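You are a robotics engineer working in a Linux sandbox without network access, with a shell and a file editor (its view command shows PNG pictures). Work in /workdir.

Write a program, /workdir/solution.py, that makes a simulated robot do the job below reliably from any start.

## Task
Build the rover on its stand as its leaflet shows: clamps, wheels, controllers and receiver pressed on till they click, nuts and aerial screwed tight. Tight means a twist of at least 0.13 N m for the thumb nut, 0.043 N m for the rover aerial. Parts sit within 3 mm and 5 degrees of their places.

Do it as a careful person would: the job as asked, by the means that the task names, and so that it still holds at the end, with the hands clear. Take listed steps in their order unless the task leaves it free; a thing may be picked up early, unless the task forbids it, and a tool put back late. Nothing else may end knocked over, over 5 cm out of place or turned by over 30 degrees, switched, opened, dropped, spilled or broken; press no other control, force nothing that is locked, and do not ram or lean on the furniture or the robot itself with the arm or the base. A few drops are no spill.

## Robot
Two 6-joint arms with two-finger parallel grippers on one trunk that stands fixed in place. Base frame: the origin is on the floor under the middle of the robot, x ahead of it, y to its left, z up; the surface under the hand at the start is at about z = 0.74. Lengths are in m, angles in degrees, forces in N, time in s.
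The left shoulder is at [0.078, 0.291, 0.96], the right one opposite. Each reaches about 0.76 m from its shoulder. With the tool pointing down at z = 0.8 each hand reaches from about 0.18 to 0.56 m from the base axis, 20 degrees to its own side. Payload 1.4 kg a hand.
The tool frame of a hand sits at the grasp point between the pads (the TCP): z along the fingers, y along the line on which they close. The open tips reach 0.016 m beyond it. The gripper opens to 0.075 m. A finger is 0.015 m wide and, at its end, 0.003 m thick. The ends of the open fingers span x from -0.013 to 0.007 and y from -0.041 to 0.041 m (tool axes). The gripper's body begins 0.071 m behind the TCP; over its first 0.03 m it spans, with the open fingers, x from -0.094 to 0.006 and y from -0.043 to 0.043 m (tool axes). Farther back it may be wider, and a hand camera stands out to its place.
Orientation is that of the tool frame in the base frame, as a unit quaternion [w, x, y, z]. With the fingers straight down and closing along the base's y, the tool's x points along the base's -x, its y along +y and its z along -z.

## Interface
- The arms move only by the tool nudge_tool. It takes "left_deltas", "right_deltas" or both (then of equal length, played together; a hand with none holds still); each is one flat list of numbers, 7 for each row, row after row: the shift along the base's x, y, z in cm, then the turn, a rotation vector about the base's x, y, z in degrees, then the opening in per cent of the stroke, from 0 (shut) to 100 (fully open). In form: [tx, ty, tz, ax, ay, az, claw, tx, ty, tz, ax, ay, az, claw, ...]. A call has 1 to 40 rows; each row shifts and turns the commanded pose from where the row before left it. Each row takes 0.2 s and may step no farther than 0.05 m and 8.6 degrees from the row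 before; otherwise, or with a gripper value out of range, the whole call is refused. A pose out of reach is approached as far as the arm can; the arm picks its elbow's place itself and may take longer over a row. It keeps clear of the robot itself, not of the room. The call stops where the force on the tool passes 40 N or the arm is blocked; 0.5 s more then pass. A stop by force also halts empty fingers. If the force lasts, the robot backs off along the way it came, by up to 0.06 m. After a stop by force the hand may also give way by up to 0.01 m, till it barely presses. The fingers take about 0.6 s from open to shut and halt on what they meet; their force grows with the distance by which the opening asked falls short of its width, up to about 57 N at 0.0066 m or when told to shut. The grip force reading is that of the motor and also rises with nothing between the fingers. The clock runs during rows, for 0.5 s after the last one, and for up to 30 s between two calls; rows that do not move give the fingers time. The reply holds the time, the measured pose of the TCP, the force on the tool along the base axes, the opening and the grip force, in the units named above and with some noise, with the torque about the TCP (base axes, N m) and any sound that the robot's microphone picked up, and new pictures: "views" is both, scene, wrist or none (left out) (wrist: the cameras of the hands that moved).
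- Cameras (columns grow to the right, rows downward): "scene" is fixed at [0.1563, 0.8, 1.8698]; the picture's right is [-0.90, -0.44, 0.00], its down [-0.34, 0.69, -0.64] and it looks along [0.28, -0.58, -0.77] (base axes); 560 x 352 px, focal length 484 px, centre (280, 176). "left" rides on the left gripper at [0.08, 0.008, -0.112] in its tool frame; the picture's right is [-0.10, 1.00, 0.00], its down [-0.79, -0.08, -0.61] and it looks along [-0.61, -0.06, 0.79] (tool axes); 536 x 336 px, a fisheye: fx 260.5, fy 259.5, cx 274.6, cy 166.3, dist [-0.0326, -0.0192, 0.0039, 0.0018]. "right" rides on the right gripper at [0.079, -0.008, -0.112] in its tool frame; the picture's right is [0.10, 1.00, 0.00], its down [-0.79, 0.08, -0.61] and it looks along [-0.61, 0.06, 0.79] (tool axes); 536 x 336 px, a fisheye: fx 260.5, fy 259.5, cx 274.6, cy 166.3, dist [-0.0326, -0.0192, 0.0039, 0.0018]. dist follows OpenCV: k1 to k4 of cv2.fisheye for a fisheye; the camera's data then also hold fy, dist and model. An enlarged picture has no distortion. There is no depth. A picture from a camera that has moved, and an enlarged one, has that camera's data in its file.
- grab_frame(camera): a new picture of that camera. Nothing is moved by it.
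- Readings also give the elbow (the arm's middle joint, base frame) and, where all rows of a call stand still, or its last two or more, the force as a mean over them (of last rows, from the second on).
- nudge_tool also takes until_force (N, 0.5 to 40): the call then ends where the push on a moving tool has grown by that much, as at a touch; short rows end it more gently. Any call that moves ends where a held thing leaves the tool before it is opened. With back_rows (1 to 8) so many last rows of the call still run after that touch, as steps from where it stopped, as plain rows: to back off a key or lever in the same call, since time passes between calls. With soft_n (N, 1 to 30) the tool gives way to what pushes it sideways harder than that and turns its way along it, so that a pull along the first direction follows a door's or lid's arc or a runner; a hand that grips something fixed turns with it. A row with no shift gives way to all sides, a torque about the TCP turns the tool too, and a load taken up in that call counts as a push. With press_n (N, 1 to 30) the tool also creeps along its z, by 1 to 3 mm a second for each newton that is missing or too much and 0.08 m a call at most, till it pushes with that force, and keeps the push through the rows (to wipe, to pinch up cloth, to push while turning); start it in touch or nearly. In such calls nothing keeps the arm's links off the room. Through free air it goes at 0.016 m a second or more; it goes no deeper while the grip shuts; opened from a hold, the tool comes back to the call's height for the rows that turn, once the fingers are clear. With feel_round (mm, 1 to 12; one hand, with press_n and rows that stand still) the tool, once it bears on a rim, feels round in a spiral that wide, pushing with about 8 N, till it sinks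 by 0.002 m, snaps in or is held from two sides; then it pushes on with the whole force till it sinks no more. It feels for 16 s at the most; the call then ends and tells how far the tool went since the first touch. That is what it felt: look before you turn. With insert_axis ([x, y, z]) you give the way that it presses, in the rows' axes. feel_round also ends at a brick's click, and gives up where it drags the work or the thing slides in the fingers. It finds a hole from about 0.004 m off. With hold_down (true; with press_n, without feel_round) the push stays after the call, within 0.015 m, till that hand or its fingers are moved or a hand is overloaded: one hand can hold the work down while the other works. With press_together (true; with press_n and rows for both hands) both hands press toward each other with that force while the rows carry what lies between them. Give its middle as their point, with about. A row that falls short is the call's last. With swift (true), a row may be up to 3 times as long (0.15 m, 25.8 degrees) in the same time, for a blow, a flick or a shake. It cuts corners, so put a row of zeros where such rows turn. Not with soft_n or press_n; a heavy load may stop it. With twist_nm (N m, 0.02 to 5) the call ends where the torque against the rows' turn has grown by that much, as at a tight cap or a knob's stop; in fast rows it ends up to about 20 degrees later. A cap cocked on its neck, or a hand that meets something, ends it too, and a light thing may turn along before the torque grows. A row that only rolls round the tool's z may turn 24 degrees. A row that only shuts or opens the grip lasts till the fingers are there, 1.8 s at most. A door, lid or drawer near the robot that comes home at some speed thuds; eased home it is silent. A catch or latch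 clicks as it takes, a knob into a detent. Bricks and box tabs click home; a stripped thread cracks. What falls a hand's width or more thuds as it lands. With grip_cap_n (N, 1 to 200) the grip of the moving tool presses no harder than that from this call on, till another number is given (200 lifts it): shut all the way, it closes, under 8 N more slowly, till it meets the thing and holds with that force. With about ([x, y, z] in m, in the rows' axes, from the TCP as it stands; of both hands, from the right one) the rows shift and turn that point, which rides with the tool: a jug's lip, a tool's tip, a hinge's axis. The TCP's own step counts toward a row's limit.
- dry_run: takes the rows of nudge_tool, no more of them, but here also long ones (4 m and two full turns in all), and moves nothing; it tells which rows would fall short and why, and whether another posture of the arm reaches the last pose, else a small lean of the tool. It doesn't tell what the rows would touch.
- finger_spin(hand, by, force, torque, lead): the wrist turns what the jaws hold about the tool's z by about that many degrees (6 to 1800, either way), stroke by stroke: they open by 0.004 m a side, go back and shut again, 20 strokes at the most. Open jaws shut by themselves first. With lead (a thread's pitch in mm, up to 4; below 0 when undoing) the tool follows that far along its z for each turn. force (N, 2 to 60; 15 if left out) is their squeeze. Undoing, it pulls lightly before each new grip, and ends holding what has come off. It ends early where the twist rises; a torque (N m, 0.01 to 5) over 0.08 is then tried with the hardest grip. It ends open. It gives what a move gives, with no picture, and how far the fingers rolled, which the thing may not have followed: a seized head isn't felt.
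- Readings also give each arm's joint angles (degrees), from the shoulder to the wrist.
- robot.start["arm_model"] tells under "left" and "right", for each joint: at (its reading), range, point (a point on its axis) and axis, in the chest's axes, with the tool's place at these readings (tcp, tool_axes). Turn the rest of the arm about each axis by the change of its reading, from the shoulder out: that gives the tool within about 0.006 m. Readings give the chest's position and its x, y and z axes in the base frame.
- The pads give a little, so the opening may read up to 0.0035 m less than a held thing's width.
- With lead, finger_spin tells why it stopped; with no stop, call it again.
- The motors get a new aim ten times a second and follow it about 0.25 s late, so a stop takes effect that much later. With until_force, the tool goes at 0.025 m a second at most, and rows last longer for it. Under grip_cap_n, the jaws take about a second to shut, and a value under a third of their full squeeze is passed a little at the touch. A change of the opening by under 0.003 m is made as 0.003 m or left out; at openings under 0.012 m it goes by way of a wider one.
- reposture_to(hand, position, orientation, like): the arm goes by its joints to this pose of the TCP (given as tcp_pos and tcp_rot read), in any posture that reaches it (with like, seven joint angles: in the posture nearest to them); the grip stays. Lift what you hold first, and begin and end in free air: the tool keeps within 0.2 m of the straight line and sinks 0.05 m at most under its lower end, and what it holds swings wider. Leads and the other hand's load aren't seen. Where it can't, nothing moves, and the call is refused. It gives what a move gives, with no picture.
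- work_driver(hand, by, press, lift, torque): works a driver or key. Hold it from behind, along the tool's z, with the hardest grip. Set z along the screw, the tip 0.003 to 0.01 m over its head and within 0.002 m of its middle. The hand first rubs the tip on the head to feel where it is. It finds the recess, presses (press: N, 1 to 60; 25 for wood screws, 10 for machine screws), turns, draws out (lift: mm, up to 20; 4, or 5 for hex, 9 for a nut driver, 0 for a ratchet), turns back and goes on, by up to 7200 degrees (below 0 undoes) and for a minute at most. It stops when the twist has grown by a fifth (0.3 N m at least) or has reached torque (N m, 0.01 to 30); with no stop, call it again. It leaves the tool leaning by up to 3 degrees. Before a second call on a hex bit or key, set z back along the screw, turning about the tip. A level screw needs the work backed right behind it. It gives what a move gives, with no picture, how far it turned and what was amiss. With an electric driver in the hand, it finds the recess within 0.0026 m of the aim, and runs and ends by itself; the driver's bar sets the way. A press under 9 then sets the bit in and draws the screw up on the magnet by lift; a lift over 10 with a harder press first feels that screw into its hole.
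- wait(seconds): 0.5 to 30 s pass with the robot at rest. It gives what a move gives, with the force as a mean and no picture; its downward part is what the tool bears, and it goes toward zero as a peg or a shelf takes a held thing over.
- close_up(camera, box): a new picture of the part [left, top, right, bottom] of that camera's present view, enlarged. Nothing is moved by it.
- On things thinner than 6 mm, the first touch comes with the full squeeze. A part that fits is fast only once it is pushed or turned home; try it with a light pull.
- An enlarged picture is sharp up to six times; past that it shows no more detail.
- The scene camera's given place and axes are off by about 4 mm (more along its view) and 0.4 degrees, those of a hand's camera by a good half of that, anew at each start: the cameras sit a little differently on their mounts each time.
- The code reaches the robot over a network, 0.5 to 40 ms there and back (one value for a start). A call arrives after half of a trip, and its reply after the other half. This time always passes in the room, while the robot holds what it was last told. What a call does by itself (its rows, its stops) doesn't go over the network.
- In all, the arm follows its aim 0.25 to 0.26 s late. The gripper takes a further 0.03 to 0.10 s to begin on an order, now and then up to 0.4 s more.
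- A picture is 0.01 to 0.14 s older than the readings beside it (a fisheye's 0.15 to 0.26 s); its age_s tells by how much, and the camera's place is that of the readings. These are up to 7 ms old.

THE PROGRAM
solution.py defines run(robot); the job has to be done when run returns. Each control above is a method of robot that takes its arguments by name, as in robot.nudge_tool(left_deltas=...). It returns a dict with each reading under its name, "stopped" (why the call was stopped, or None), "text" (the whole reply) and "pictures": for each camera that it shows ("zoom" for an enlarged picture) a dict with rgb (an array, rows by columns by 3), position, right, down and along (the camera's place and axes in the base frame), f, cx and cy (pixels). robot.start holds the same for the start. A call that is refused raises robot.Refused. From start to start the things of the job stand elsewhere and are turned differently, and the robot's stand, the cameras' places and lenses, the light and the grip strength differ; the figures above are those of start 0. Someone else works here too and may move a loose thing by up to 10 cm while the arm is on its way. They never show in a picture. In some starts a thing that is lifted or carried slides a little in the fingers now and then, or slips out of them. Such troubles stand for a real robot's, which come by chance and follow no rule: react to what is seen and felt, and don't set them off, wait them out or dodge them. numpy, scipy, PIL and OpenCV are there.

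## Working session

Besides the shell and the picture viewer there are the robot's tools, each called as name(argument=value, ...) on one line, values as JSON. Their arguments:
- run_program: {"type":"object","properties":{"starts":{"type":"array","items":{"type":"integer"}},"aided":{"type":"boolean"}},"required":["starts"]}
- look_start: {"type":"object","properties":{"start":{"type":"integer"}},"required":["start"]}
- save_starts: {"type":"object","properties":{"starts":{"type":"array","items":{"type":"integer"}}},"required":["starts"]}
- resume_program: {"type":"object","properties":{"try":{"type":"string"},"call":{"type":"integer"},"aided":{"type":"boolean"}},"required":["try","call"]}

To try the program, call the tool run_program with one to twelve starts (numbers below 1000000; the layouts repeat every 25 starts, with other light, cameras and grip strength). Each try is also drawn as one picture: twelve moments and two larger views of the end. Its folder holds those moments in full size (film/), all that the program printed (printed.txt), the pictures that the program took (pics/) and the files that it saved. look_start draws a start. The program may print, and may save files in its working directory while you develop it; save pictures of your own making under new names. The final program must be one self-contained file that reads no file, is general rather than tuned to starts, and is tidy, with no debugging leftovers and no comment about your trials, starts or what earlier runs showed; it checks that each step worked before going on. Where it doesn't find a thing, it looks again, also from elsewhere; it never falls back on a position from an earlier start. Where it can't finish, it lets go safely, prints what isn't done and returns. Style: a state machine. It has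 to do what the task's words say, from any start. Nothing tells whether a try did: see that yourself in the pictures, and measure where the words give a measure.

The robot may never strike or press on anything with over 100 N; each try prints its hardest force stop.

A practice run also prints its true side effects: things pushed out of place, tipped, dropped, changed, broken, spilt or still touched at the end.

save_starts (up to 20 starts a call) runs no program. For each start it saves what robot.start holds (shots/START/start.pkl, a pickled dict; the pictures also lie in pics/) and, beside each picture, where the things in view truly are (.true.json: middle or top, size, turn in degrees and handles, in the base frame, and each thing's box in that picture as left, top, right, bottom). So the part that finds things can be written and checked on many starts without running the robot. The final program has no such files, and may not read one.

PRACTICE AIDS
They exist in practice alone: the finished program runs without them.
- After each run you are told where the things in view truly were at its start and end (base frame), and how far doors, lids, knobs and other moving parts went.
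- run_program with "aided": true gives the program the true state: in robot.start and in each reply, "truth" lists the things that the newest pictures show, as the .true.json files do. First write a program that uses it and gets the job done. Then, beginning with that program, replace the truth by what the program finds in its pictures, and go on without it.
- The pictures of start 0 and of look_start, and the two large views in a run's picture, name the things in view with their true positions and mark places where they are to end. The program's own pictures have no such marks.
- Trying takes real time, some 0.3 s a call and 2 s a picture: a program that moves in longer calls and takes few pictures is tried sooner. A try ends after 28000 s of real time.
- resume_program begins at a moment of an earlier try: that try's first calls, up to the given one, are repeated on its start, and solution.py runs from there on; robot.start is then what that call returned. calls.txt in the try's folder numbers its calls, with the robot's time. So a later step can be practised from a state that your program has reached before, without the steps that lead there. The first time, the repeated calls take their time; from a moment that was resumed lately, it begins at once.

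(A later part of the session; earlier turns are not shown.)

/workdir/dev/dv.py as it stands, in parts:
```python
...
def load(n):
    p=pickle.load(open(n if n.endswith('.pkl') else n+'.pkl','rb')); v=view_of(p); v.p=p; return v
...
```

```bash
cd /workdir; head -c 29000 src/h_skills.py
```

```text
from g_job import *  #dev


# ---------------------------------------------------------------- handling parts

SQUEEZE = {'aerial': 25, 'nut': 25}
LIGHT_GRIP = 10
FENCED = ('battery', 'controller', 'receiver')
ALIKE_BOTH_WAYS = ('clamp', 'deck', 'receiver')


def size_of(thing):
    return np.linalg.norm(SURFACES[thing.name], axis=1).max()


class Fitting:
    """The moves that bring a held part into its seat: goal is its pose there, way the side from which it comes."""

    def __init__(self, arm, seat, goal, base):
        self.arm, self.seat, self.thing, self.goal = arm, seat, arm.load, goal
        self.in_base, self.way = inv(base) @ goal, base[:3, :3] @ seat.way
        self.misses, self.offset, self.sighted = 0, np.zeros(3), False

    def sight_line(self):
        """The direction across the way in along which the camera looks, and so tells places worst."""
        ray = (self.goal - self.arm.pose @ self.arm.mount)[:3, 3]
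        ray -= self.way * (ray @ self.way)
        return ray / np.linalg.norm(ray)

    def entered(self):
        return -5 * MM < self.height() < self.seat.inside

    def part(self, height):
        return nudged(self.goal @ shift(z=np.interp(height / MM, *self.seat.sway)), height * self.way + self.offset)

    def tool(self, height):
        return self.part(height) @ inv(self.thing.local)

    def height(self):
        return (self.thing.pose - self.goal)[:3, 3] @ self.way

    def aside(self):
        return (self.thing.pose - self.part(self.height()))[:3, 3]

    def hover(self, height):
        self.arm.line(self.tool(height), 0.004, 0)
        self.arm.settle(self.tool(height), 0.7 + 1.5 * np.abs(self.way), self.thing.local)

    def push(self, force, inward=0.0):
        """Pushes the part toward its seat, and back along its own axis."""
        self.arm.lean_on(self.arm.pose, -force * self.way - inward * self.goal[:3, 2], self.thing.pose[:3, 3], still=0)

    def advance(self):
        """Moves the part in until it is home or stuck. A motor that rests on the wall is slid off it."""
        while self.height() > MM:
            target = max(self.height() - 7 * MM, -2.5 * MM)
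            self.arm.follow([self.tool(h) for h in np.linspace(self.height(), target, 5)[1:]], 0)
            say('     advance', self.height() / MM, self.aside() / MM)  #dev
            on_wall = self.seat.name == 'motor' and abs(self.height() / MM - WALL_TOP) < 2.7
            for force in ((0.7, 2.5), (2.5, 1.5)) if on_wall else ((3,),):
                if self.height() > target + 3.5 * MM:
                    self.push(*force)
                    say('     pushed ', force, self.height() / MM, self.aside() / MM)  #dev
            if self.height() > target + 3.5 * MM:
                return

    def peck(self, tries):
        """Sets the part in. Where it meets a rim, it is lifted and set down anew, ever farther round the aim."""
        for _ in range(tries):
            self.hover(min(self.height(), self.seat.rim) + 3.5 * MM)
            self.advance()
            if self.height() < self.seat.inside:
                return
            self.arm.allow_for(-self.aside())
            self.misses += 1
            line = self.sight_line()
            axes = np.array([1.6 * line, 0.7 * np.cross(self.way, line)])
            self.offset = np.clip(0.35 * (self.misses - 1), 0, 2.5) * MM * rz(137 * self.misses)[:2, 0] @ axes

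    def tip_in(self, corner):
        """Dips one corner of a flat-bottomed part into its fence, pushes it into the fence's corner and lays it flat."""
        arm, rim, size = self.arm, self.seat.rim, self.thing.solids[0].corners[:, :2].max(0)
        point, slopes, outward = np.r_[size * corner, 0], np.degrees(2 * MM / size) * corner, np.r_[corner, 0]

        def tool(share, inset, height):
            tilted = pose(rx(-share * slopes[1]) @ ry(share * slopes[0]), point - inset * outward + UP * height)
            return self.goal @ tilted @ pose(None, -point) @ inv(self.thing.local)

        arm.line(nudged(arm.pose, UP * max(rim + 2 * MM - self.height(), 0)), still=0)
        arm.line(tool(1, 1.8 * MM, rim + 2 * MM), 0.005, 0)
        arm.settle(tool(1, 1.8 * MM, rim + 2 * MM), (1, 1, 1.3), self.thing.local @ pose(None, point))
        arm.line(tool(1, 1.8 * MM, rim - 3.5 * MM), 0.002, 0)
        say('     dipped', move(inv(self.goal) @ self.thing.pose, point) / MM - point / MM)  #dev
        sideways, at = self.goal[:3, :3] @ outward * 1.3, move(self.goal, point)
        arm.lean_on(tool(1, 0, rim - 3 * MM), sideways, at, steps=3, still=0)
        say('     cornered', move(inv(self.goal) @ self.thing.pose, point) / MM - point / MM)  #dev
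        arm.send([arm.pushing(tool(k, 0, rim - 3 * MM), sideways - 2.5 * (1 - k) * UP, at) for k in np.linspace(0.85, 0, 6)])
        say('     flat', six_numbers(inv(self.goal) @ self.thing.pose))  #dev
        arm.send([arm.pushing(self.tool(0), 0.5 * sideways - 3.5 * UP, self.goal[:3, 3], twist)
                  for twist in (0.2, 0.2, -0.2, -0.2, 0)])
        say('     twisted', six_numbers(inv(self.goal) @ self.thing.pose))  #dev

    def corners(self):
        """The part's corners, those farthest from the hand first."""
        toward = (self.goal[:3, :3].T @ self.arm.pose[:3, 2])[:2]
        return sorted(np.array([(1, 1), (1, -1), (-1, 1), (-1, -1)]), key=lambda corner: -corner @ toward)

    def caught(self):
        """Whether a threaded part sits over its stud: leaned on from two sides, it stays where it is."""
        start, line, places = self.arm.pose, self.sight_line(), []
        for side in (1, -1):
            self.arm.lean_on(start, 2 * side * line - UP, self.thing.pose[:3, 3], steps=4, still=0)
            places.append(self.thing.pose[:3, 3])
        middle = nudged(start, np.mean(places, axis=0) - move(start @ self.thing.local, np.zeros(3)))
        self.arm.lean_on(middle, -UP, self.thing.pose[:3, 3], still=0)
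        say('     caught', (places[0] - places[1]) / MM, self.height() / MM, self.aside() / MM)  #dev
        return abs((places[0] - places[1]) @ line) < 5 * MM

    def start_thread(self):
        """Gives a threaded part its first clockwise turn, with a light grip; tells whether it then sits on its stud."""
        arm = self.arm
        if not self.caught():
            return False
        arm.popped = False
        arm.open_to(0, 1, grip_cap_n=LIGHT_GRIP)
        axis, start = pose(None, self.thing.pose[:3, 3]), arm.pose
        arm.follow([nudged(axis @ pose(rz(-a)) @ inv(axis) @ start, -2.5 * MM * UP) for a in range(5, FIRST_TURN + 1, 5)])
        if arm.popped and not self.caught():
            arm.open_to(0, 1, grip_cap_n=SQUEEZE[self.thing.name])
            return False
        return True


class Handler(Workbench):
    """Takes parts, lays them down, fits and fastens them."""

    def sight(self, thing, view, guess, covariance, tries=30):
        """A thing's pose as a view shows it near a guess, and how sure that is."""
        others, guess = self.bodies(view, thing), inv(view.pose) @ guess
        fit = locate(view, thing.solids, guess, covariance, others, tries)
        trace(thing.name, view, fit, thing.solids, others, guess, likelihood(view, thing.solids, fit, others))  #dev
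        return view.pose @ fit.pose, likelihood(view, thing.solids, fit, others)

    def resting(self, thing):
        """How a loose thing should lie, going by where it was last seen, and how far it may differ from that."""
        M, rest, far = thing.pose, thing.rest, thing.spread
        racks = [t for t in self.things if t.name == 'rack' and t not in (thing, thing.home)]
        under = [move(inv(t.pose) @ M, SURFACES[thing.name])[:, :2] / MM - (53, 0) for t in racks]
        if rest is None or any((np.abs(p) < (86, 48)).all(1).any() for p in under):
            return M, doubt([2, 2, far / 2 + 1, far, far, 2.5], level(M))
        M = pose(rz(heading((M @ inv(rest))[:, 0])), (*M[:2, 3], TABLE + rest[2, 3])) @ pose(rest[:3, :3])
        height = 0.7 + 3 * np.linalg.norm((M - self.chassis.pose)[:3, 3])
        return M, doubt([0.4, 0.4, far / 2 + 1, far, far, height], level(M))

    def refresh(self, thing, view, least=0.36):
        """Takes a loose thing's pose from a view; tells whether it was found there."""
        if thing.name == 'aerial' and thing.home and self.refresh(thing.home, view):
            thing.put(thing.home.pose @ thing.rest)
            thing.spread = 1.0
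        guess, covariance = self.resting(thing)
        M, sure = self.sight(thing, view, guess, covariance + view.arm.calibration.doubt(view, guess))
        if thing.name in ALIKE_BOTH_WAYS and thing.spread > 3:
            middle = move(M, thing.solids[0].centre)
            turned = pose(rz(180), middle) @ pose(None, -middle) @ M
            other = self.sight(thing, view, turned, doubt([1, 1, 2, 2, 2, 1.5], level(turned)), 8)
            M, sure = max((M, sure), other, key=lambda seen: seen[1])
        if sure < least:
            return False
        for t in self.things:
            if t.home is thing and t.spread > 4:
                t.put(M @ inv(thing.pose) @ t.pose)
        thing.put(M)
        thing.spread = 2.0
        return True

    def in_sight(self, arm, M, thing):
        return self.openness(arm, M, move(thing.pose, SURFACES[thing.name][::9]), thing)

    def inspect(self, thing, carry=None):
        """Looks at a part and its neighbours, if it can from the side that the hand will come from; tells whether it is there."""
        stances = []
        if carry:
            M = nudged(carry.take.tool, -0.09 * carry.take.tool[:3, 2])
            M[2, 3] += max(0, TABLE + HEADROOM - move(M, hand_shape(STROKE)[2])[:, 2].min())
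            stances = [(carry.arm, M)] if carry.arm.room(M) > 2 and self.in_sight(carry.arm, M, thing) > 0.6 else []
        for arm, M in (stances + self.viewpoints(move(thing.pose, SURFACES[thing.name][::9]), thing))[:2]:
            arm.claw = 100.0
            self.travel(arm, M, 2)
            view = arm.look(thing.pose[:3, 3], 0.11)
            for t in self.things:
                if t.parent is None and t not in (self.chassis, thing) and t.spread > 4 \
                        and view.inside(view.pixel(move(inv(view.pose), t.pose[:3, 3])), 30):
                    self.refresh(t, view, 0.5)
            if self.refresh(thing, view):
                return True
        return False

    def last_look(self, arm, thing):
        """Looks at a part from just before it, unless something hides it; tells whether it is still there."""
        return self.in_sight(arm, arm.pose, thing) < 0.45 or self.refresh(thing, arm.look(thing.pose[:3, 3], size_of(thing) + 0.02))

    def take(self, arm, hold):
        """Picks a part up; tells whether it was still there."""
        thing, way = hold.thing, way_out(hold.tool)
        tool_in_part, likeness = inv(thing.pose) @ hold.tool, inv(thing.pose) @ hold.part
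        arm.claw = 100 * hold.opening / STROKE
        arm.tried.append(hold.tool)
        above = nudged(hold.tool, HOVER * way)
        if np.abs(gap(arm.pose, above)[:3]).max() > 25 or np.abs(gap(arm.pose, above)[3:5]).max() > 90:
            self.travel(arm, above, 0)
        else:
            arm.line(nudged(above, UP * 0.01), 0.025, 0)
        arm.line(nudged(hold.tool, 0.7 * HOVER * way), still=2)
        if not self.last_look(arm, thing):
            return False
        self.pinch(arm, hold, thing.pose @ tool_in_part, thing.pose @ likeness, way)
        arm.line(nudged(arm.pose, UP * 0.015), 0.005, 0)
        arm.line(nudged(arm.pose, UP * 0.03), still=2)
        self.feel_load(arm.look(thing.pose[:3, 3], size_of(thing) + 0.01))
        return True

    def pinch(self, arm, hold, tool, part, way):
        """Comes along a way to the pose tool and shuts on the part, which the fingers then set straight."""
        thing = hold.thing
        arm.follow([nudged(tool, k * HOVER * way) for k in (0.55, 0.55, 0.4, 0.25, 0.1, 0)], 0)
        arm.settle(tool, (1.2, 1.2, 1.3), tries=4)
        arm.open_to(0, 4, grip_cap_n=SQUEEZE.get(thing.name, 200))
        say('   grip', arm.width / MM, 'for', hold.width / MM, gap(tool, arm.pose))  #dev
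        if not -3 * MM < arm.width - hold.width < 4 * MM:
            thing.spread = 5.0
            raise Trouble(f'the fingers missed the {thing.name}')
        miss = six_numbers(inv(tool) @ arm.pose) * (0, 1, 0, 1, 0, 1)
        thing.put(arm.pose @ inv(tool @ small_pose(miss)) @ part, arm)
        arm.load, thing.gripped = thing, thing.local

    def feel_load(self, view):
        """Takes from a hand's view how its part sits in the fingers: as it was gripped, unless it has plainly slid."""
        arm, thing = view.arm, view.arm.load
        at, pitch = inv(thing.gripped) @ pose(None, PAD), 1 if thing.name in THREADS else 3
        best = self.sight(thing, view, arm.pose @ thing.gripped, doubt([0.7, pitch, 0.7, 1, 0.5, 1], at), 15)
        for sigmas, tries, below, gain in (([1.2, 6, 1.2, 2.5, 0.7, 2.5], 20, 0.85, 0.04), ([2, 10, 2, 4, 1, 4], 50, 0.45, 0.06)):
            if best[1] < below:
                slid = self.sight(thing, view, thing.pose, doubt(sigmas, at), tries)
                if slid[1] > max(best[1] + gain, 0.36):
                    best, thing.gripped = slid, inv(arm.pose) @ slid[0]
        if best[1] > 0.28:
            thing.put(best[0], arm)

    def draw_back(self, arm, opening):
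        """Eases off, opens the fingers and takes them away."""
        start = arm.pose
        arm.line(start, still=0)
        arm.open_to(opening, 2)
        arm.follow([nudged(start, d * MM * way_out(start)) for d in (3, 7, 12, 20, 32, 45)], 2)

    def let_go(self, arm, opening, parent=None):
        arm.load.put(arm.load.pose, parent)
        arm.load = None
        self.draw_back(arm, opening)

    def lay_down(self, arm, hold):
        thing = arm.load
        self.travel(arm, nudged(hold.part @ inv(thing.local), UP * 0.04), 2)
        self.feel_load(arm.look(thing.pose[:3, 3], size_of(thing) + 0.01))
        tool = hold.part @ inv(thing.local)
        for _ in range(4):
            arm.line(nudged(tool, UP * 0.015), still=0)
            arm.settle(nudged(tool, UP * 0.015), (1, 1, 3), thing.local, tries=3 if thing.home else 0)
            arm.line(nudged(tool, -UP * 3 * MM), 0.005)
            if gap(tool, arm.pose)[5] < 4:
                break
        self.let_go(arm, hold.opening)
        thing.spread = 4.0

    def drag(self, thing):
        """Drags a part that no grip can reach to a nearer or freer place."""
        plan = best_drag(self.arms, thing, self.points(thing), self.later_points(thing))
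        if plan is None:
            raise Trouble(f'the {thing.name} is out of reach')
        (arm, path, force), before = plan, thing.pose
        arm.claw = 0.0
        self.travel(arm, nudged(path[0], UP * 0.028), 2)
        self.last_look(arm, thing)
        path = nudged(path, (thing.pose - before)[:3, 3])
        start, ahead = path[0], move(path[-1], PAD) - move(path[0], PAD)
        above, ahead = nudged(start, UP * (4 if force else 11) * MM), ahead / np.linalg.norm(ahead)
        arm.tried.append(start)
        arm.line(above, 0.008, 0)
        arm.settle(above, (1.5, 1.5, 2))
        arm.line(start, 0.003, 0)
        arm.lean_on(start, -force * UP, move(start, PAD), still=0)
        arm.send([arm.pushing(M, max(force, 0.7) * (0.7 * ahead - UP), move(M, PAD)) for M in path[1:]], 1)
        say('   dragged', force, gap(path[-1], arm.pose), gap(start, path[-1])[3:])  #dev
        thing.put(nudged(thing.pose, (move(arm.pose, PAD) - move(start, PAD)) * (1, 1, 0)))
        arm.lean_on(arm.pose, np.zeros(3), move(arm.pose, PAD), still=0)
        arm.line(nudged(arm.pose, UP * 0.03 - 0.005 * ahead), 0.006)

    # ------------------------------------------------------------ fitting and fastening

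    def sight_base(self, seat, view):
        """The pose of the thing that a seat is on, as a view shows it, or None."""
        base, chassis = self.base_of(seat), self.sight_chassis(view)
        if chassis is None or base is self.chassis:
            return chassis
        M, sure = self.sight(base, view, chassis @ base.local, doubt([0.15, 0.15, 0.3, 0.4, 0.4, 0.3]), 3)
        return M if sure > 0.35 else chassis @ base.local

    def correction(self, seat, arm):
        """The motion from where a seat is taken to be to where the arm's camera shows it."""
        base = self.base_of(seat).pose
        seen = self.sight_base(seat, arm.look((base @ seat.home)[:3, 3], 0.1))
        return np.eye(4) if seen is None else seen @ inv(base)

    def aim(self, fitting, radius):
        """Looks at the held part and its seat together."""
        arm = fitting.arm
        view = arm.look(fitting.goal[:3, 3] + fitting.seat.rim * fitting.way, radius)
        self.feel_load(view)
        base = self.sight_base(fitting.seat, view)
        if base is not None:
            fitting.goal, fitting.sighted = base @ fitting.in_base, True
        tool = fitting.goal @ inv(fitting.thing.local)
        say('   aim', fitting.height() / MM, fitting.aside() / MM, 'room', arm.room(tool), clearance(tool, arm.width + MM, self.points()) / MM)  #dev
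        if fitting.height() > fitting.seat.inside and (arm.room(tool, LOW[2]) < -4 or clearance(tool, arm.width + MM, self.points()) < -2 * MM):
            raise Trouble(f'the {fitting.thing.name} sits badly in the fingers')

    def secure(self, fitting, radius):
        """Makes sure of a part that seems to have entered its seat, before the fingers leave it; tells whether it has."""
        arm, finish = fitting.arm, fitting.seat.finish
        if finish == 'click':
            arm.press(arm.pose, -fitting.way, fitting.thing.pose[:3, 3])
        if finish == 'screw' and not fitting.start_thread():
            arm.line(nudged(arm.pose, UP * (fitting.seat.rim + 0.004 - fitting.height())), 0.004, 2)
        elif finish != 'click' or arm.clicked:
            return True
        self.aim(fitting, radius)
        return False

    def insert(self, fitting):
        """Brings the held part before its seat and sets it in."""
        arm, seat, radius = fitting.arm, fitting.seat, 0.025 + size_of(fitting.thing)
        arm.tried.append(fitting.tool(0))
        self.travel(arm, nudged(fitting.tool(seat.rim + 0.012), 0.02 * UP), 2)
        self.aim(fitting, 0.11)
        arm.line(fitting.tool(seat.rim + 0.006), 0.008, 2)
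        self.aim(fitting, radius)
        if not fitting.sighted:
            raise Trouble(f'the seat of the {seat.name} cannot be seen')
        for attempt in range(6):
            if seat.name in FENCED and attempt % 3 < 2:
                fitting.tip_in(fitting.corners()[attempt % 3])
            else:
                fitting.peck(3)
            fitting.push(1)
            arm.send([], 1)
            self.aim(fitting, radius)
            if arm.clicked or fitting.entered() and (self.secure(fitting, radius) or attempt > 2 and seat.finish == 'click'):
                return
        raise Trouble(f'the {seat.name} does not go into its seat')

    def misfit(self, seat, arm):
        """Looks at a part in its seat. Returns how proud it stands (mm), how far aside (mm) and how far it leans; or None.
        One view tells distance poorly, so the part is first looked for on the line along which it went in."""
        thing, base = seat.thing, self.base_of(seat)
        view = arm.look(thing.pose[:3, 3], 0.03 + size_of(thing))
        seen = self.sight_base(seat, view)
        if seen is None:
            return None
        guess = seen @ inv(base.pose) @ thing.pose
        home = min(seen @ seat.home @ likenesses(thing.name), key=lambda M: np.abs(M - guess).sum())
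        in_line = nudged(home, seen[:3, :3] @ seat.way * max((inv(seen) @ guess - seat.home)[:3, 3] @ seat.way, 0) / 2)
        M, sure = self.sight(thing, view, in_line, doubt([1, 1, 1, *(0.6 + 3 * np.abs(seat.way))], level(in_line)), 12)
        for sigmas, tries in (([3, 3, 2, 1.5, 1.5, 2.5], 20), ([8, 8, 8, 5, 5, 5], 60)):
            if sure < 0.6:
                other = self.sight(thing, view, guess, doubt(sigmas, level(guess)), tries)
                M, sure = other if other[1] > sure + 0.08 else (M, sure)
        if sure < 0.35:
            return None
        M = inv(seen) @ M
        thing.put(base.pose @ M, self.chassis)
        off, lean = (M - seat.home)[:3, 3] / MM, np.degrees(np.arccos(min(M[:3, 2] @ seat.home[:3, 2], 1)))
        say('   MISFIT', seat.name, off, lean, sure)  #dev
        return off @ seat.way, np.linalg.norm(np.cross(off, seat.way)), lean

    def squeeze(self, seat):
        """Presses a wheel home by shutting the fingers on it and the wall behind it; returns the arm that did it."""
        thing, base = seat.thing, self.chassis.pose
        proud = np.clip((inv(base) @ thing.pose - seat.home)[:3, 3] @ seat.way, MM, seat.rim)
        thing.put(base @ nudged(seat.home, proud * seat.way), self.chassis)
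        hub = seat.home[:3, 3] + (proud + 10 * MM) * seat.way
        arm, tool, opening = next(vices(self.arms, base, hub, self.points()), (None,) * 3)
        if arm is None:
            return self.poke(seat, PRESSES)
        arm.tried.append(tool)
        arm.claw, arm.clicked = 100 * (opening + 4 * MM) / STROKE, False
        self.travel(arm, nudged(tool, HOVER * way_out(tool)), 2)
        tool = self.correction(seat, arm) @ tool
        arm.follow([nudged(tool, d * MM * way_out(tool)) for d in (40, 32, 24)], 0)
        arm.claw = 100 * (opening + MM) / STROKE
        arm.line(nudged(tool, 0.019 * way_out(tool)), still=0)
        arm.settle(nudged(tool, 0.019 * way_out(tool)), (1.2, 2, 3))
        arm.follow([nudged(tool, d * MM * way_out(tool)) for d in (15, 10, 5, 0)], 0)
        arm.settle(tool, (1.5, 2.5, 1.5), tries=4)
        say('   vice', gap(tool, arm.pose), opening / MM, arm.width / MM, turn_vector(tool[:3, :3] @ np.diag([-1, 1, -1.0])))  #dev
        if gap(tool, arm.pose)[5] < 5.5:
            arm.open_to(opening - 0.02, 6, grip_cap_n=200)
        say('   squeezed', gap(tool, arm.pose), arm.width / MM, arm.clicked)  #dev
        self.draw_back(arm, opening + MM)
        return arm

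    def poke(self, seat, forces):
        """Presses a part home with the shut fingers; returns the arm that did it."""
        thing, base = seat.thing, self.base_of(seat).pose
        way, home = base[:3, :3] @ seat.way, base @ seat.home
        point = home[:3, 3] + way * (move(pose(home[:3, :3]), SURFACES[thing.name]) @ way).max()
        proud = max((thing.pose - home)[:3, 3] @ way, 0)
        arm, tool = next(pokes(self.arms, point, -way, self.points(thing), min(max(forces), 26)), (None, None))
        if arm is None:
            raise Trouble(f'there is no room to press on the {thing.name}')
        arm.tried.append(tool)
        arm.claw, arm.clicked = 0.0, False
        self.travel(arm, nudged(tool, way * (proud + 0.015) + UP * 0.02), 2)
        seen = self.correction(seat, arm)
        tool, point = seen @ tool, move(seen, point)
        arm.line(nudged(tool, way * (proud + 0.004)), 0.006, 0)
        arm.settle(nudged(tool, way * (proud + 0.004)), (1.5, 1.5, 1.5))
        arm.line(tool, 0.003, 0)
        arm.press(tool, -way, point, forces)
        arm.line(nudged(tool, way * 0.015), 0.004, 0)
        arm.claw = 70.0
        arm.line(nudged(tool, way * 0.02 + UP * 0.025), still=2)
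        thing.put(home, self.chassis)
        return arm

    def stroke(self, arm, path, width, grip, **options):
        """Grips a threaded part, turns it along a path of tool poses and goes back with open fingers. Returns the
        share of the path that it got through and why it was stopped, if it was; or None if the hand has strayed."""
        arm.settle(path[0], (1.5, 1.5, 1.8), tries=2)
        arm.open_to(0, 1, grip_cap_n=grip)
        held = abs(arm.width - width) < 3 * MM
        at = gap(path[0], arm.pose)  #dev
        stopped = arm.send(arm.led([nudged(M, -UP * (2 + grip / 15) * MM) for M in path[1:]]), **options) if held else None
        k = int(np.argmin([abs(gap(arm.pose, M)[2]) for M in path]))
        say('   stroke grip', grip, 'w', arm.width / MM, 'at', at[3:], 'end', k, len(path), gap(path[k], arm.pose), 'T', arm.torque, stopped)  #dev
        arm.open_to(width + 0.008, 1)
        if not held or np.abs(gap(path[k], arm.pose)[3:]).max() > 9:
            return None
        arm.follow(path[k::-1], 0)
        return k / (len(path) - 1), stopped

    def screw(self, seat):
        """Runs a threaded part down with a light grip, and tightens it with one that slips before the thread strips.
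        A hand that strays comes anew, for a shorter arc. Returns the arm, and whether the part resisted twice running."""
        thread, base, width = THREADS[seat.name], self.base_of(seat).pose, GRIPS[seat.name][0].width
        arm, arc = best_arc(self.arms, Station(seat.name, base @ seat.home, self.points(seat.thing), UP))
        if len(arc) < 3:
            raise Trouble(f'there is no room to turn the {seat.name}')
        rise = UP * thread.pitch * MM / 360
        left, resisted = np.clip((seat.thing.pose - base @ seat.home)[2, 3], 0, thread.length * MM) / rise[2], 0
        for attempt in range(4):
            trim = min(attempt, (len(arc) - 3) // 2)
            arm.claw = 100 * (width + 0.008) / STROKE
            self.travel(arm, nudged(arc[trim], max(left, 0) * rise + 0.035 * way_out(arc[trim])), 2)
            tools = self.correction(seat, arm) @ arc[trim:len(arc) - trim]
            path = np.array([tools[0]] + [M for A, B in zip(tools, tools[1:]) for M in steps_between(A, B, 1, 8)])
            arm.line(nudged(path[0], max(left, 0) * rise + 0.01 * way_out(path[0])), 0.008, 0)
            arm.settle(nudged(path[0], max(left, 0) * rise + 0.01 * way_out(path[0])), (2, 2, 3))
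            arm.line(nudged(path[0], max(left, 0) * rise), 0.005, 0)
            say('   ARC', arm.hand, len(tools), np.degrees(np.arccos(-tools[0][2, 2])), left * rise[2] / MM, arm.joints(tools)[:, 2].min())  #dev
            while left > -900 and resisted < 2:
                options = {'twist_nm': 1.15 * thread.tight} if left <= 400 else {}
                turned = self.stroke(arm, nudged(path, max(left, 0) * rise), width, thread.grip if options else LIGHT_GRIP, **options)
                if not turned:
                    break
                share, stopped = turned
                resisted = resisted + 1 if options and stopped and 'left the tool' not in stopped else 0
                left -= max(share * 15 * (len(tools) - 1), 15)
                say('     left', left)  #dev
            arm.follow([nudged(arm.pose, d * MM * way_out(arm.pose)) for d in (5, 12, 20, 32, 45)], 2)
            if turned:
                break
        seat.thing.put(base @ nudged(seat.home, max(left, 0) * rise * (resisted < 2)), self.chassis)
        return arm, resisted == 2
```

```bash
cd /workdir; tail -c +29001 src/h_skills.py; cat src/i_machine.py
```

```text
from h_skills import *  #dev


# ---------------------------------------------------------------- the state machine

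MOST_STATES_A_STEP = 60
MOST_FASTENINGS = 4


class Builder(Handler):
    """Each state is a method that does one stage of the work and returns the name of the next state."""

    def __init__(self, robot):
        super().__init__(robot)
        self.state, self.ready, self.visits, self.tidied = 'survey', False, 0, []
        self.seat = self.carry = self.fitting = self.watcher = self.chosen = self.last_seen = None
        self.fastenings = self.searches = 0

    def run(self):
        while self.state != 'end':
            self.visits += 1
            if self.visits == MOST_STATES_A_STEP:
                self.state = 'finish'
            say('STATE', self.state, self.seat and self.seats.index(self.seat), self.seat and self.seat.name); checkpoint(self, self.state)  #dev
            try:
                self.state = getattr(self, 'do_' + self.state)()
            except (Trouble, self.robot.Refused) as trouble:
                say('TROUBLE', trouble)  #dev
                print(f'Setback: {trouble}')
                self.state = 'recover' if self.visits < MOST_STATES_A_STEP else 'end'
        undone = [seat.name for seat in self.seats if not seat.done]
        print('Not done: ' + ', '.join(undone) if undone else 'The rover is built.')

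    def forget(self, thing):
        self.things.remove(thing)
        self.last_seen, self.chosen = thing.pose[:3, 3], None
        if thing.home in self.things and not any(t.home is thing.home for t in self.loose(thing.name)):
            self.things.remove(thing.home)
        return 'search'

    def do_survey(self):
        self.look_from_above()
        if not self.frame:
            self.look_from_above()
        return 'calibrate' if self.frame else 'finish'

    def do_calibrate(self):
        for arm in self.arms:
            if len(arm.calibration.sights) < 4 and self.calibrate(arm) < 4 and self.calibrate(arm) < 2:
                return 'finish'
        self.sweep(KINDS)
        self.ready = True
        return 'tidy'

    def do_tidy(self):
        """While the chassis is bare, parts are dragged clear that could not be reached later."""
        self.visits, self.searches = 0, 0
        parts = [t for t in self.things if t.name in GRIPS and t.rest is not None and not t.home]
        for thing in sorted(parts, key=lambda t: stretch(t.pose[:3, 3])):
            if self.tidied.count(thing.name) < 8 and self.awkward(thing):
                self.tidied.append(thing.name)
                self.chosen = thing
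                return 'drag'
        return 'choose'

    def do_choose(self):
        self.seat = next((seat for seat in self.seats if not seat.done), None)
        self.visits, self.fastenings, self.searches, self.chosen = 0, 0, 0, None
        for arm in self.arms:
            arm.tried = []
        return 'plan' if self.seat else 'finish'

    def do_search(self):
        names = [self.seat.name] if self.seat else self.missing()
        if self.last_seen is not None:
            self.look_round(self.last_seen)
        self.last_seen, self.searches = None, self.searches + 1
        if self.searches % 2 == 0:
            self.sweep(names)
        if set(names) & set(self.missing()):
            self.look_from_above()
        self.sweep(names)
        return 'plan' if not self.seat or self.loose(self.seat.name) else 'finish'

    def do_plan(self):
        if not self.seat:
            return 'tidy'
        parts = self.loose(self.seat.name)
        if not parts:
            return 'search'
        this_side = [t for t in parts if (t.pose - self.chassis.pose)[1, 3] * self.seat.way[1] > 0]
        choices = [[self.chosen] if self.chosen else [], this_side, parts]
        self.carry = next(filter(None, (self.route(choice, self.seat) for choice in choices if choice)), None)
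        if not self.carry:
            self.chosen = min(parts, key=lambda t: stretch(t.pose[:3, 3]))
            lying = all(t.rest is not None and not t.home for t in parts)
            return 'drag' if lying and any(target.can_take(self.arms) for target in self.targets(self.seat)) else 'finish'
        thing, inspected = self.carry.take.thing, self.carry.take.thing is self.chosen
        say('   ROUTE', self.carry.arm.hand, self.carry.take.width / MM, 'staged' if self.carry.staged else '', self.carry.cost, thing.pose[:3, 3] / MM)  #dev
        self.chosen = thing
        return 'take' if inspected and thing.spread < 3 else 'inspect'

    def do_inspect(self):
        return 'plan' if self.inspect(self.chosen, self.carry) else self.forget(self.chosen)

    def do_drag(self):
        if self.chosen.spread > 3:
            return 'plan' if self.inspect(self.chosen) else self.forget(self.chosen)
        self.drag(self.chosen)
        return self.forget(self.chosen)

    def do_take(self):
        if not self.take(self.carry.arm, self.carry.take):
            return self.forget(self.chosen)
        return 'stage' if self.carry.staged else 'fit'

    def do_stage(self):
        self.lay_down(self.carry.arm, self.carry.leave)
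        self.chosen.home, self.chosen.rest = None, KINDS[self.chosen.name].rests[0]
        return 'plan'

    def do_fit(self):
        arm, seat = self.carry.arm, self.seat
        self.fitting = fitting = Fitting(arm, seat, self.carry.leave.part, self.base_of(seat).pose)
        arm.clicked = False
        self.insert(fitting)
        if seat.name == 'wheel':
            arm.sag = arm.sag * (1, 0, 1) - MM * fitting.way
        seat.thing, seat.fast, self.watcher, self.fitting = arm.load, arm.clicked or seat.finish == 'rest', arm, None
        arm.tried = []
        self.let_go(arm, self.carry.leave.opening, self.chassis)
        return 'check'

    def do_check(self):
        seat, thing = self.seat, self.seat.thing
        misfit = self.misfit(seat, self.watcher)
        for arm, M in [] if misfit else self.viewpoints(move(thing.pose, SURFACES[thing.name][::9]), thing)[:4]:
            if not misfit:
                self.travel(arm, M, 2)
                misfit = self.misfit(seat, arm)
        if not misfit and not (seat.fast and seat.finish != 'rest'):
            seat.thing = None
            return self.forget(thing)
        proud, aside, lean = misfit or (0, 0, 0)
        spent = self.fastenings == MOST_FASTENINGS
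        slack = 1.8 if spent or seat.finish != 'rest' else 1
        if (seat.fast or spent) and abs(proud) < 2.4 * slack and aside < 2.6 * slack and lean < 4.5 * slack:
            return 'accept'
        if proud < 18 and aside < 10 and not spent:
            return 'fasten'
        if seat.fast and seat.finish != 'rest':
            return 'finish'
        thing.put(thing.pose)
        thing.home, thing.rest, seat.thing, self.chosen, self.fastenings = None, None, None, thing, 0
        return 'plan'

    def do_accept(self):
        seat = self.seat
        if not seat.fast:
            print(f'The {seat.name} is in its place, but it was not felt or heard to go home.')
        seat.thing.put(self.base_of(seat).pose @ seat.home, self.chassis)
        seat.done = True
        self.frame += [seat.thing] if seat.name == 'deck' else []
        return 'choose'

    def do_fasten(self):
        seat = self.seat
        self.fastenings += 1
        if seat.finish == 'screw':
            self.watcher, seat.fast = self.screw(seat)
        elif seat.finish == 'squeeze' and self.fastenings != 3:
            self.watcher = self.squeeze(seat)
        else:
            self.watcher = self.poke(seat, (2, 4) if seat.finish == 'rest' else PRESSES)
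        seat.fast |= seat.finish != 'screw' and self.watcher.clicked
        return 'check'

    def do_recover(self):
        """Frees the hands: a part that is still held goes back to where it was taken, or to its staging place."""
        if not self.ready:
            return 'survey'
        arm, fitting, self.fitting = self.carry and self.carry.arm, self.fitting, None
        if arm and arm.load:
            thing = arm.load
            arm.send([], 3)
            if arm.width < 0.55 * self.carry.take.width:
                thing.put(thing.pose)
                arm.load, thing.home = None, None
                self.back_off()
                return self.forget(thing)
            if fitting and fitting.height() < self.seat.rim + 0.004:
                arm.line(nudged(arm.pose, fitting.way * (self.seat.rim + 0.006 - fitting.height())), 0.005)
            if self.carry.staged:
                return 'stage'
            self.lay_down(arm, self.carry.take)
        else:
            self.back_off()
        return 'check' if self.seat and self.seat.thing else 'plan'

    def back_off(self):
        for arm in self.arms:
            if arm.pose[2, 3] < TABLE + 0.12 and not arm.load:
                arm.open_to(min(arm.width + 0.008, STROKE))
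                arm.line(nudged(arm.pose, HOVER * way_out(arm.pose)), 0.008, 2)

    def do_finish(self):
        for arm in self.arms:
            if arm.load:
                self.lay_down(arm, self.carry.leave if self.carry.staged else self.carry.take)
        self.back_off()
        for arm in self.arms:
            self.park(arm)
        return 'end'


def run(robot):
    Builder(robot).run()
```

```bash
cd /workdir; cat /tmp/s.sh /tmp/l.sh /tmp/crop.py /tmp/q.py; W=170 /tmp/s.sh 028 52 5 | tail -60
```

```text
#!/bin/bash
# s.sh run start seat [pattern]
awk -v s="$3" '/STATE/{p=($5==s)} p' /workdir/runs/$1_start$2/log.txt | grep -E "${4:-.}" | sed 's/  */ /g' | cut -c1-${W:-150}
# l.sh run start from to : list traces
ls /workdir/runs/$1_start$2/tr/*.jpg | awk -F/ -v a=$3 -v b=$4 '{n=substr($NF,1,4)+0; if(n>=a&&n<=b) print}' | grep "${5:-.}"
import sys; sys.path.insert(0,'/workdir/dev')
from harness import *
from i_machine import *
ims=[]
for f in sys.argv[2:]:
    t=pickle.load(open(f.replace('.jpg','.pkl'),'rb')); v=View(t['rgb'],t['f'],t['centre'],t['pose'])
    name=f.split('_')[-1].split('.')[0]
    uv=v.pixel(move(t['fit'],SURFACES[name])); c=uv.mean(0); h=np.ptp(uv,axis=0).max()*0.7
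    im=Image.fromarray(t['rgb']).crop((int(c[0]-h),int(c[1]-h),int(c[0]+h),int(c[1]+h))).resize((320,320),Image.LANCZOS).rotate(180); ims.append(im)
n=int(sys.argv[1]); W=Image.new('RGB',(320*n,320*((len(ims)+n-1)//n)))
for i,im in enumerate(ims): W.paste(im,(320*(i%n),320*(i//n)))
W.save('/tmp/a.png')
import sys; sys.path.insert(0,'/workdir/dev')
from plan import *
np.set_printoptions(precision=1,suppress=True,linewidth=170)
def ck(run,s,call,state='*'):
    f=sorted(glob.glob(f'/workdir/runs/{run}_start{s}/ck/{call:04d}_{state}.pkl'))[-1]; return pickle.load(open(f,'rb'))
[478 826s] STATE plan 5 clamp
[478 826s] ROUTE right 8.9 0.98 [ 555.56 -236.98 746.67]
[478 826s] STATE inspect 5 clamp
[480 831s] see wheel found 0.71 sure 0.65 surprise 0.1 moved [-0.11 0.02 0.06 0.26 2.03 -0.04]
[480 831s] see controller found 0.74 sure 0.41 surprise 7.6 moved [ 0.38 0.3 11.74 -0.3 2.42 -1.11]
[480 831s] see deck found 0.64 sure 0.46 surprise 3.6 moved [-0.52 -0.18 -0.27 -1.97 8.11 2.01]
[480 831s] see deck found 0.54 sure 0.28 surprise 0.5 moved [ 0.19 0.09 -0.96 0.28 -0.86 -0.34]
[480 831s] see clamp found 0.85 sure 0.8 surprise 2.4 moved [-0.54 0.19 0.54 -0.19 0.63 0.69]
[480 831s] STATE plan 5 clamp
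[480 831s] ROUTE right 8.9 0.31 [ 555.36 -236.35 748.79]
[480 831s] STATE take 5 clamp
[483 835s] see clamp found 0.79 sure 0.76 surprise 1.9 moved [-0.35 -0.17 0.09 0.49 -1.33 -0.68]
[486 840s] grip 7.9 for 8.9 [-0. 0.09 -0.05 -0.4 -0.45 1.57]
[489 843s] see clamp found 0.77 sure 0.73 surprise 7.5 moved [ 0.74 0.06 -0.79 1.14 -1.22 -0.95]
[489 843s] see clamp found 0.75 sure 0.71 surprise 2.3 moved [-0.41 -1. -0.94 1.32 -1.41 -1.07]
[489 843s] STATE fit 5 clamp
[491 849s] see clamp found 0.88 sure 0.71 surprise 19.5 moved [ 0.16 -1.9 -3.04 2.88 -3.26 0.04]
[491 849s] see clamp found 0.92 sure 0.74 surprise 2.4 moved [-0.04 0.45 -4.23 3. -2.77 -0.49]
[491 849s] see chassis found 0.6 sure 0.0 surprise 2.2 moved [ 0.39 0.11 -0.64 -0.58 1.27 -2.72]
[491 849s] aim 42.33 [ 1.92 -5.78 0. ] room 17.11 4.37
[493 853s] see clamp found 0.82 sure 0.75 surprise 8.8 moved [ 0.35 -1.11 0.77 1.6 -1.32 -0.02]
[493 853s] see clamp found 0.85 sure 0.78 surprise 1.3 moved [ 0.21 0.97 3.54 -1.02 1.29 -0.04]
[493 853s] see chassis found 0.56 sure 0.0 surprise 1.3 moved [ 0.35 0.22 -0.51 -0.7 0.76 -1.92]
[493 853s] aim 10.94 [-3.5 2.02 0. ] room 14.86 5.11
[498 859s] advance 2.4 [ 0.8 -0.03 0. ]
[499 861s] advance -2.07 [-0.01 -0.52 0. ]
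[502 862s] see clamp found 0.74 sure 0.65 surprise 5.8 moved [ 0.23 -0.52 0.22 0.88 -0.92 -0.8 ]
[502 862s] see clamp found 0.78 sure 0.71 surprise 2.0 moved [ 0.24 -0.33 0.26 -0.79 0.42 -0.76]
[502 862s] see chassis found 0.53 sure 0.0 surprise 1.5 moved [-0.19 -0.45 -0.3 -2.66 1.18 -0.2 ]
[502 862s] aim -3.91 [ 1.15 -1.29 0. ] room 16.0 6.69
[505 869s] STATE check 5 clamp
[506 869s] see chassis found 0.46 sure 0.0 surprise 6.1 moved [ 0.77 -0.29 0.5 -4.49 4.15 1.72]
[506 869s] see clamp found 0.64 sure 0.52 surprise 6.8 moved [-0.34 -1.84 1.1 0.73 0.32 -2.58]
[506 869s] see clamp found 0.63 sure 0.52 surprise 11.9 moved [ 4.14 -5.48 0.36 -2.31 1.81 -3.48]
[506 869s] see clamp found 0.86 sure 0.79 surprise 12.6 moved [ 6.41 -12.61 12.78 11.78 -1.55 -5.57]
[506 869s] MISFIT clamp [12.51 -0.88 -1.9 ] 3.04 0.79
[506 869s] STATE plan 5 clamp
[506 869s] STATE finish 5 clamp
[506 869s] SKIPPED 5 clamp
[506 869s] STATE choose 5 clamp
```

```bash
cd /workdir; W=170 /tmp/s.sh 028 55 5 | tail -45
```

```text
[339 607s] STATE take 5 clamp
[343 614s] see clamp found 0.83 sure 0.77 surprise 1.2 moved [ 0.06 -0.06 0.21 1.38 -1.25 -0.98]
[346 618s] grip 8.0 for 8.9 [-0.04 -0.26 -0.35 0.45 -0.37 -0.22]
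[350 622s] see clamp found 0.84 sure 0.71 surprise 3.3 moved [ 0.26 -0.17 0.25 0.62 0.13 1.01]
[350 622s] see clamp found 0.84 sure 0.71 surprise 1.4 moved [ 0.27 -0.21 0.28 0.65 0.1 1. ]
[350 622s] STATE stage 5 clamp
[352 627s] see clamp found 0.91 sure 0.79 surprise 1.9 moved [ 0.13 -0.26 0.1 0.48 0. 0.91]
[352 627s] see clamp found 0.92 sure 0.79 surprise 0.1 moved [-0.04 0.01 -0.11 -0.12 0.14 -0.11]
[357 634s] STATE plan 5 clamp
[357 634s] ROUTE left 8.9 0.84 [400.04 118.49 747.36]
[357 634s] STATE inspect 5 clamp
[359 639s] see clamp found 0.93 sure 0.48 surprise 1.1 moved [ 0.17 -0.06 -0.12 -0.82 2.69 -1.14]
[359 639s] see clamp found 0.78 sure 0.36 surprise 0.7 moved [ 0.46 0.71 -0.01 -0.11 0.08 -0.19]
[359 639s] STATE plan 5 clamp
[359 639s] ROUTE left 8.9 1.04 [399.22 121.18 746.96]
[359 639s] STATE take 5 clamp
[362 644s] see clamp found 0.96 sure 0.87 surprise 2.6 moved [ 0.12 0.59 -0. 0.07 -0.16 -1.15]
[366 650s] grip 8.0 for 8.9 [ 0.04 0.01 -0.06 0.93 -0.32 -0.64]
[369 653s] see clamp found 0.95 sure 0.89 surprise 4.5 moved [ 0.21 1.05 -0.5 0.39 -1.05 0.26]
[369 653s] STATE fit 5 clamp
[371 660s] see clamp found 0.91 sure 0.64 surprise 3.6 moved [ 0.54 -1.06 0.35 0.62 -0.49 -0.54]
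[371 660s] see clamp found 0.93 sure 0.65 surprise 1.0 moved [ 0.27 -0.55 0.26 1.54 -1.45 -0.06]
[371 660s] see chassis found 0.66 sure 0.0 surprise 3.8 moved [-0. 0.05 -0.1 -1.96 -0.44 -0.57]
[371 660s] aim 35.84 [2.43 0.23 0. ] room 15.57 5.27
[373 663s] see clamp found 0.85 sure 0.66 surprise 1.6 moved [ 0.3 -0.57 -0.75 0.01 -0.21 -0.3 ]
[373 663s] see clamp found 0.84 sure 0.66 surprise 0.1 moved [-0.17 0.33 -0.83 -0.72 0.29 0.28]
[373 663s] see chassis found 0.57 sure 0.0 surprise 0.3 moved [-0. 0.26 0.22 -0.81 0.25 -0.37]
[373 663s] aim 8.92 [-2.51 0.97 0. ] room 15.4 5.0
[378 670s] advance 2.72 [ 0.44 -0.59 0. ]
[379 671s] advance 2.44 [ 0.84 -0.93 0. ]
[380 672s] pushed (3,) -4.45 [-1.16 1.18 0. ]
[383 674s] see clamp found 0.73 sure 0.58 surprise 1.1 moved [-0.02 -0.16 -1.62 0.04 -0.29 -0.08]
[383 674s] see clamp found 0.73 sure 0.59 surprise 0.2 moved [-0.3 0.26 -0.92 0.04 -0.09 0.24]
[383 674s] see chassis found 0.56 sure 0.0 surprise 1.6 moved [-0.02 -0.78 0.3 -1.11 1.02 -0. ]
[383 674s] aim -2.75 [-0.41 0.27 0. ] room 16.44 4.34
[386 680s] STATE check 5 clamp
[387 680s] see chassis found 0.53 sure 0.0 surprise 0.5 moved [-0.07 0.14 0.36 -0.42 1.3 -0.5 ]
[387 680s] see clamp found 0.71 sure 0.55 surprise 8.0 moved [ 0.01 -2.77 0.23 -0.12 -0.2 -1.18]
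[387 680s] see clamp found 0.36 sure 0.32 surprise 7.3 moved [-2.34 -0.41 -2.34 -0.39 -0.56 -5.56]
[387 680s] see clamp found 0.95 sure 0.94 surprise 9.8 moved [-4.83 0.4 -1.24 11.22 -1.27 -7.38]
[387 680s] MISFIT clamp [11.51 -1.17 -2.84] 11.43 0.94
[387 680s] STATE plan 5 clamp
[387 680s] STATE finish 5 clamp
[387 680s] SKIPPED 5 clamp
[387 680s] STATE choose 5 clamp
```

```bash
cd /workdir; /tmp/l.sh 028 52 489 506; /tmp/l.sh 028 55 371 387; cat dev/m.py
```

```text
/workdir/runs/028_start52/tr/0489_clamp.jpg
/workdir/runs/028_start52/tr/0489x_clamp.jpg
/workdir/runs/028_start52/tr/0491_chassis.jpg
/workdir/runs/028_start52/tr/0491_clamp.jpg
/workdir/runs/028_start52/tr/0491x_clamp.jpg
/workdir/runs/028_start52/tr/0493_chassis.jpg
/workdir/runs/028_start52/tr/0493_clamp.jpg
/workdir/runs/028_start52/tr/0493x_clamp.jpg
/workdir/runs/028_start52/tr/0502_chassis.jpg
/workdir/runs/028_start52/tr/0502_clamp.jpg
/workdir/runs/028_start52/tr/0502x_clamp.jpg
/workdir/runs/028_start52/tr/0506_chassis.jpg
/workdir/runs/028_start52/tr/0506_clamp.jpg
/workdir/runs/028_start52/tr/0506x_clamp.jpg
/workdir/runs/028_start52/tr/0506xx_clamp.jpg
/workdir/runs/028_start55/tr/0371_chassis.jpg
/workdir/runs/028_start55/tr/0371_clamp.jpg
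/workdir/runs/028_start55/tr/0371x_clamp.jpg
/workdir/runs/028_start55/tr/0373_chassis.jpg
/workdir/runs/028_start55/tr/0373_clamp.jpg
/workdir/runs/028_start55/tr/0373x_clamp.jpg
/workdir/runs/028_start55/tr/0383_chassis.jpg
/workdir/runs/028_start55/tr/0383_clamp.jpg
/workdir/runs/028_start55/tr/0383x_clamp.jpg
/workdir/runs/028_start55/tr/0387_chassis.jpg
/workdir/runs/028_start55/tr/0387_clamp.jpg
/workdir/runs/028_start55/tr/0387x_clamp.jpg
/workdir/runs/028_start55/tr/0387xx_clamp.jpg
from dv import *
# montage of trace pictures: m.py cols size files...
cols,size=int(sys.argv[1]),int(sys.argv[2])
montage([np.array(Image.open(f).convert('RGB')) for f in sys.argv[3:]],cols,size=size)
```

```bash
cd /workdir/dev; A=../runs/028_start52/tr; B=../runs/028_start55/tr; python m.py 3 520 $A/0493_clamp.jpg $A/0502_clamp.jpg $A/0506xx_clamp.jpg $B/0373_clamp.jpg $B/0383_clamp.jpg $B/0387xx_clamp.jpg
```

```text
(no output)
```

View /tmp/a.png

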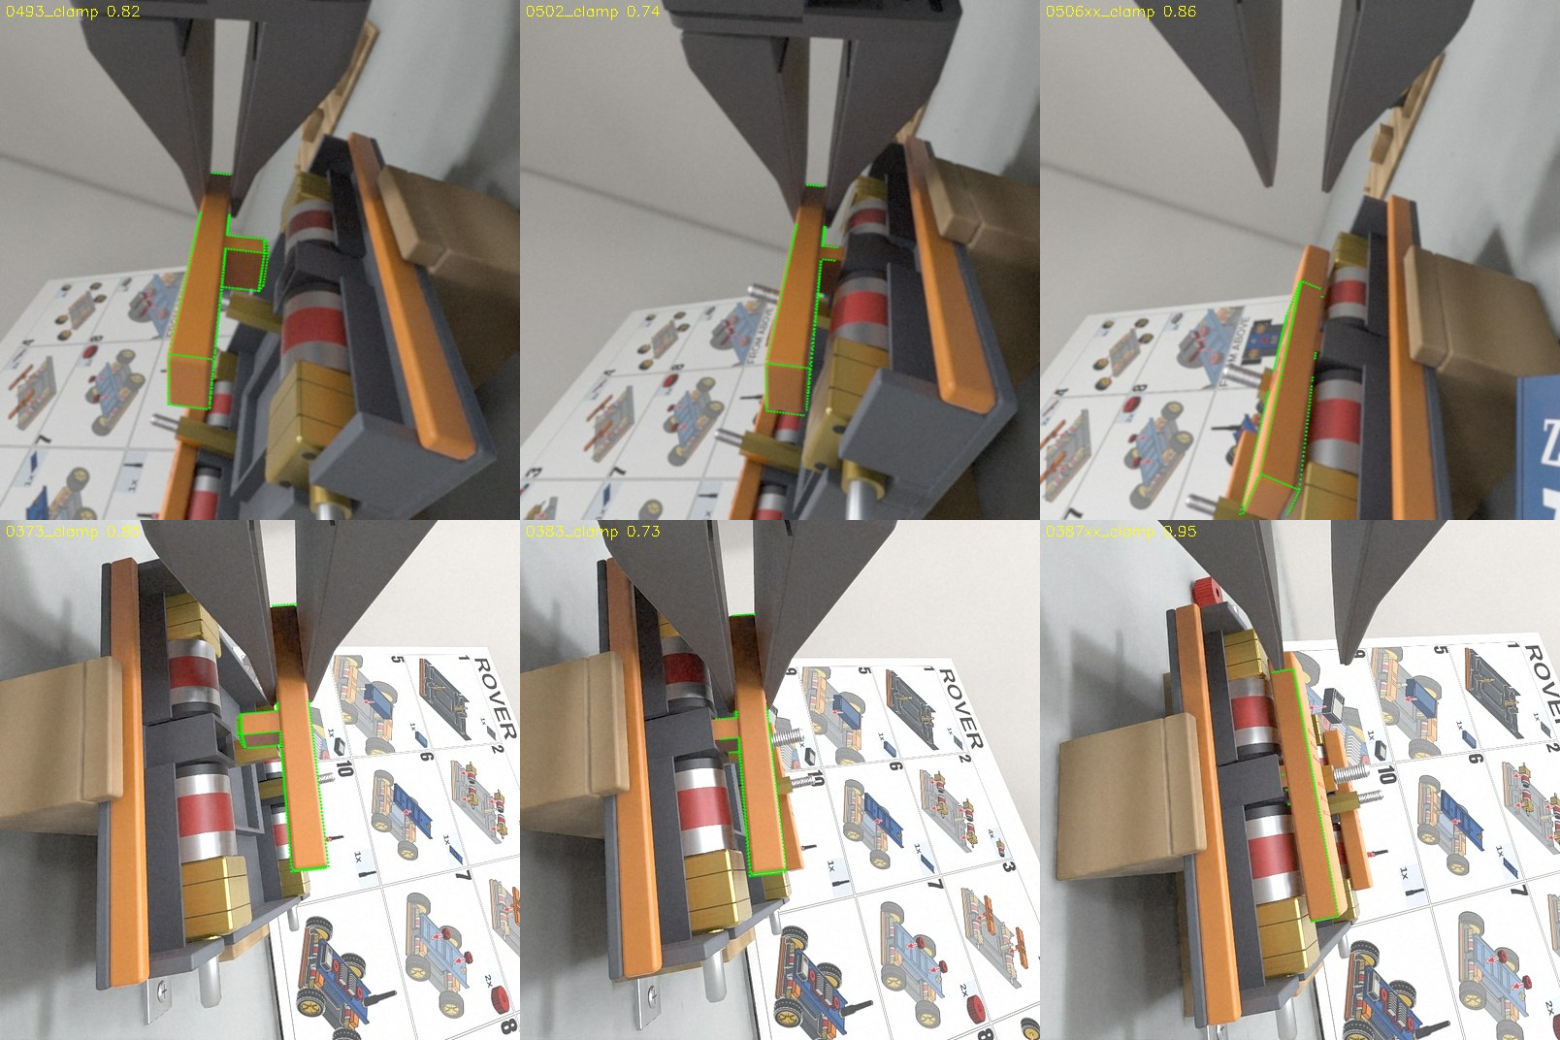

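```bash
cd /workdir/dev; A=../runs/028_start52/tr; B=../runs/028_start55/tr; ls ../runs/028_start55/ ../runs/028_start55/film; python /tmp/crop.py 2 $A/0502_clamp.jpg $A/0506xx_clamp.jpg $B/0383_clamp.jpg $B/0387xx_clamp.jpg; python - <<'E'
import pickle
from PIL import Image
ims=[]
for f in ['../runs/028_start52/tr/0506xx_clamp.pkl','../runs/028_start55/tr/0387xx_clamp.pkl']:
    t=pickle.load(open(f,'rb')); im=Image.fromarray(t['rgb']); print(im.size)
    ims.append(im.rotate(90 if '55' not in f else -90+180).resize((760,760),Image.LANCZOS))
W=Image.new('RGB',(1520,760)); [W.paste(i,(760*k,0)) for k,i in enumerate(ims)]; W.save('/tmp/a.png')
E
```

```text
../runs/028_start55/:
calls.txt
ck
film
film.png
log.txt
overview.pkl
overview21.pkl
pics
printed.txt
solution.py
tr

../runs/028_start55/film:
00_0s.png
01_70s.png
02_134s.png
03_217s.png
04_343s.png
05_544s.png
06_838s.png
07_1034s.png
08_1278s.png
09_1581s.png
10_1949s.png
11_2343s.png
(536, 536)
(536, 536)
```

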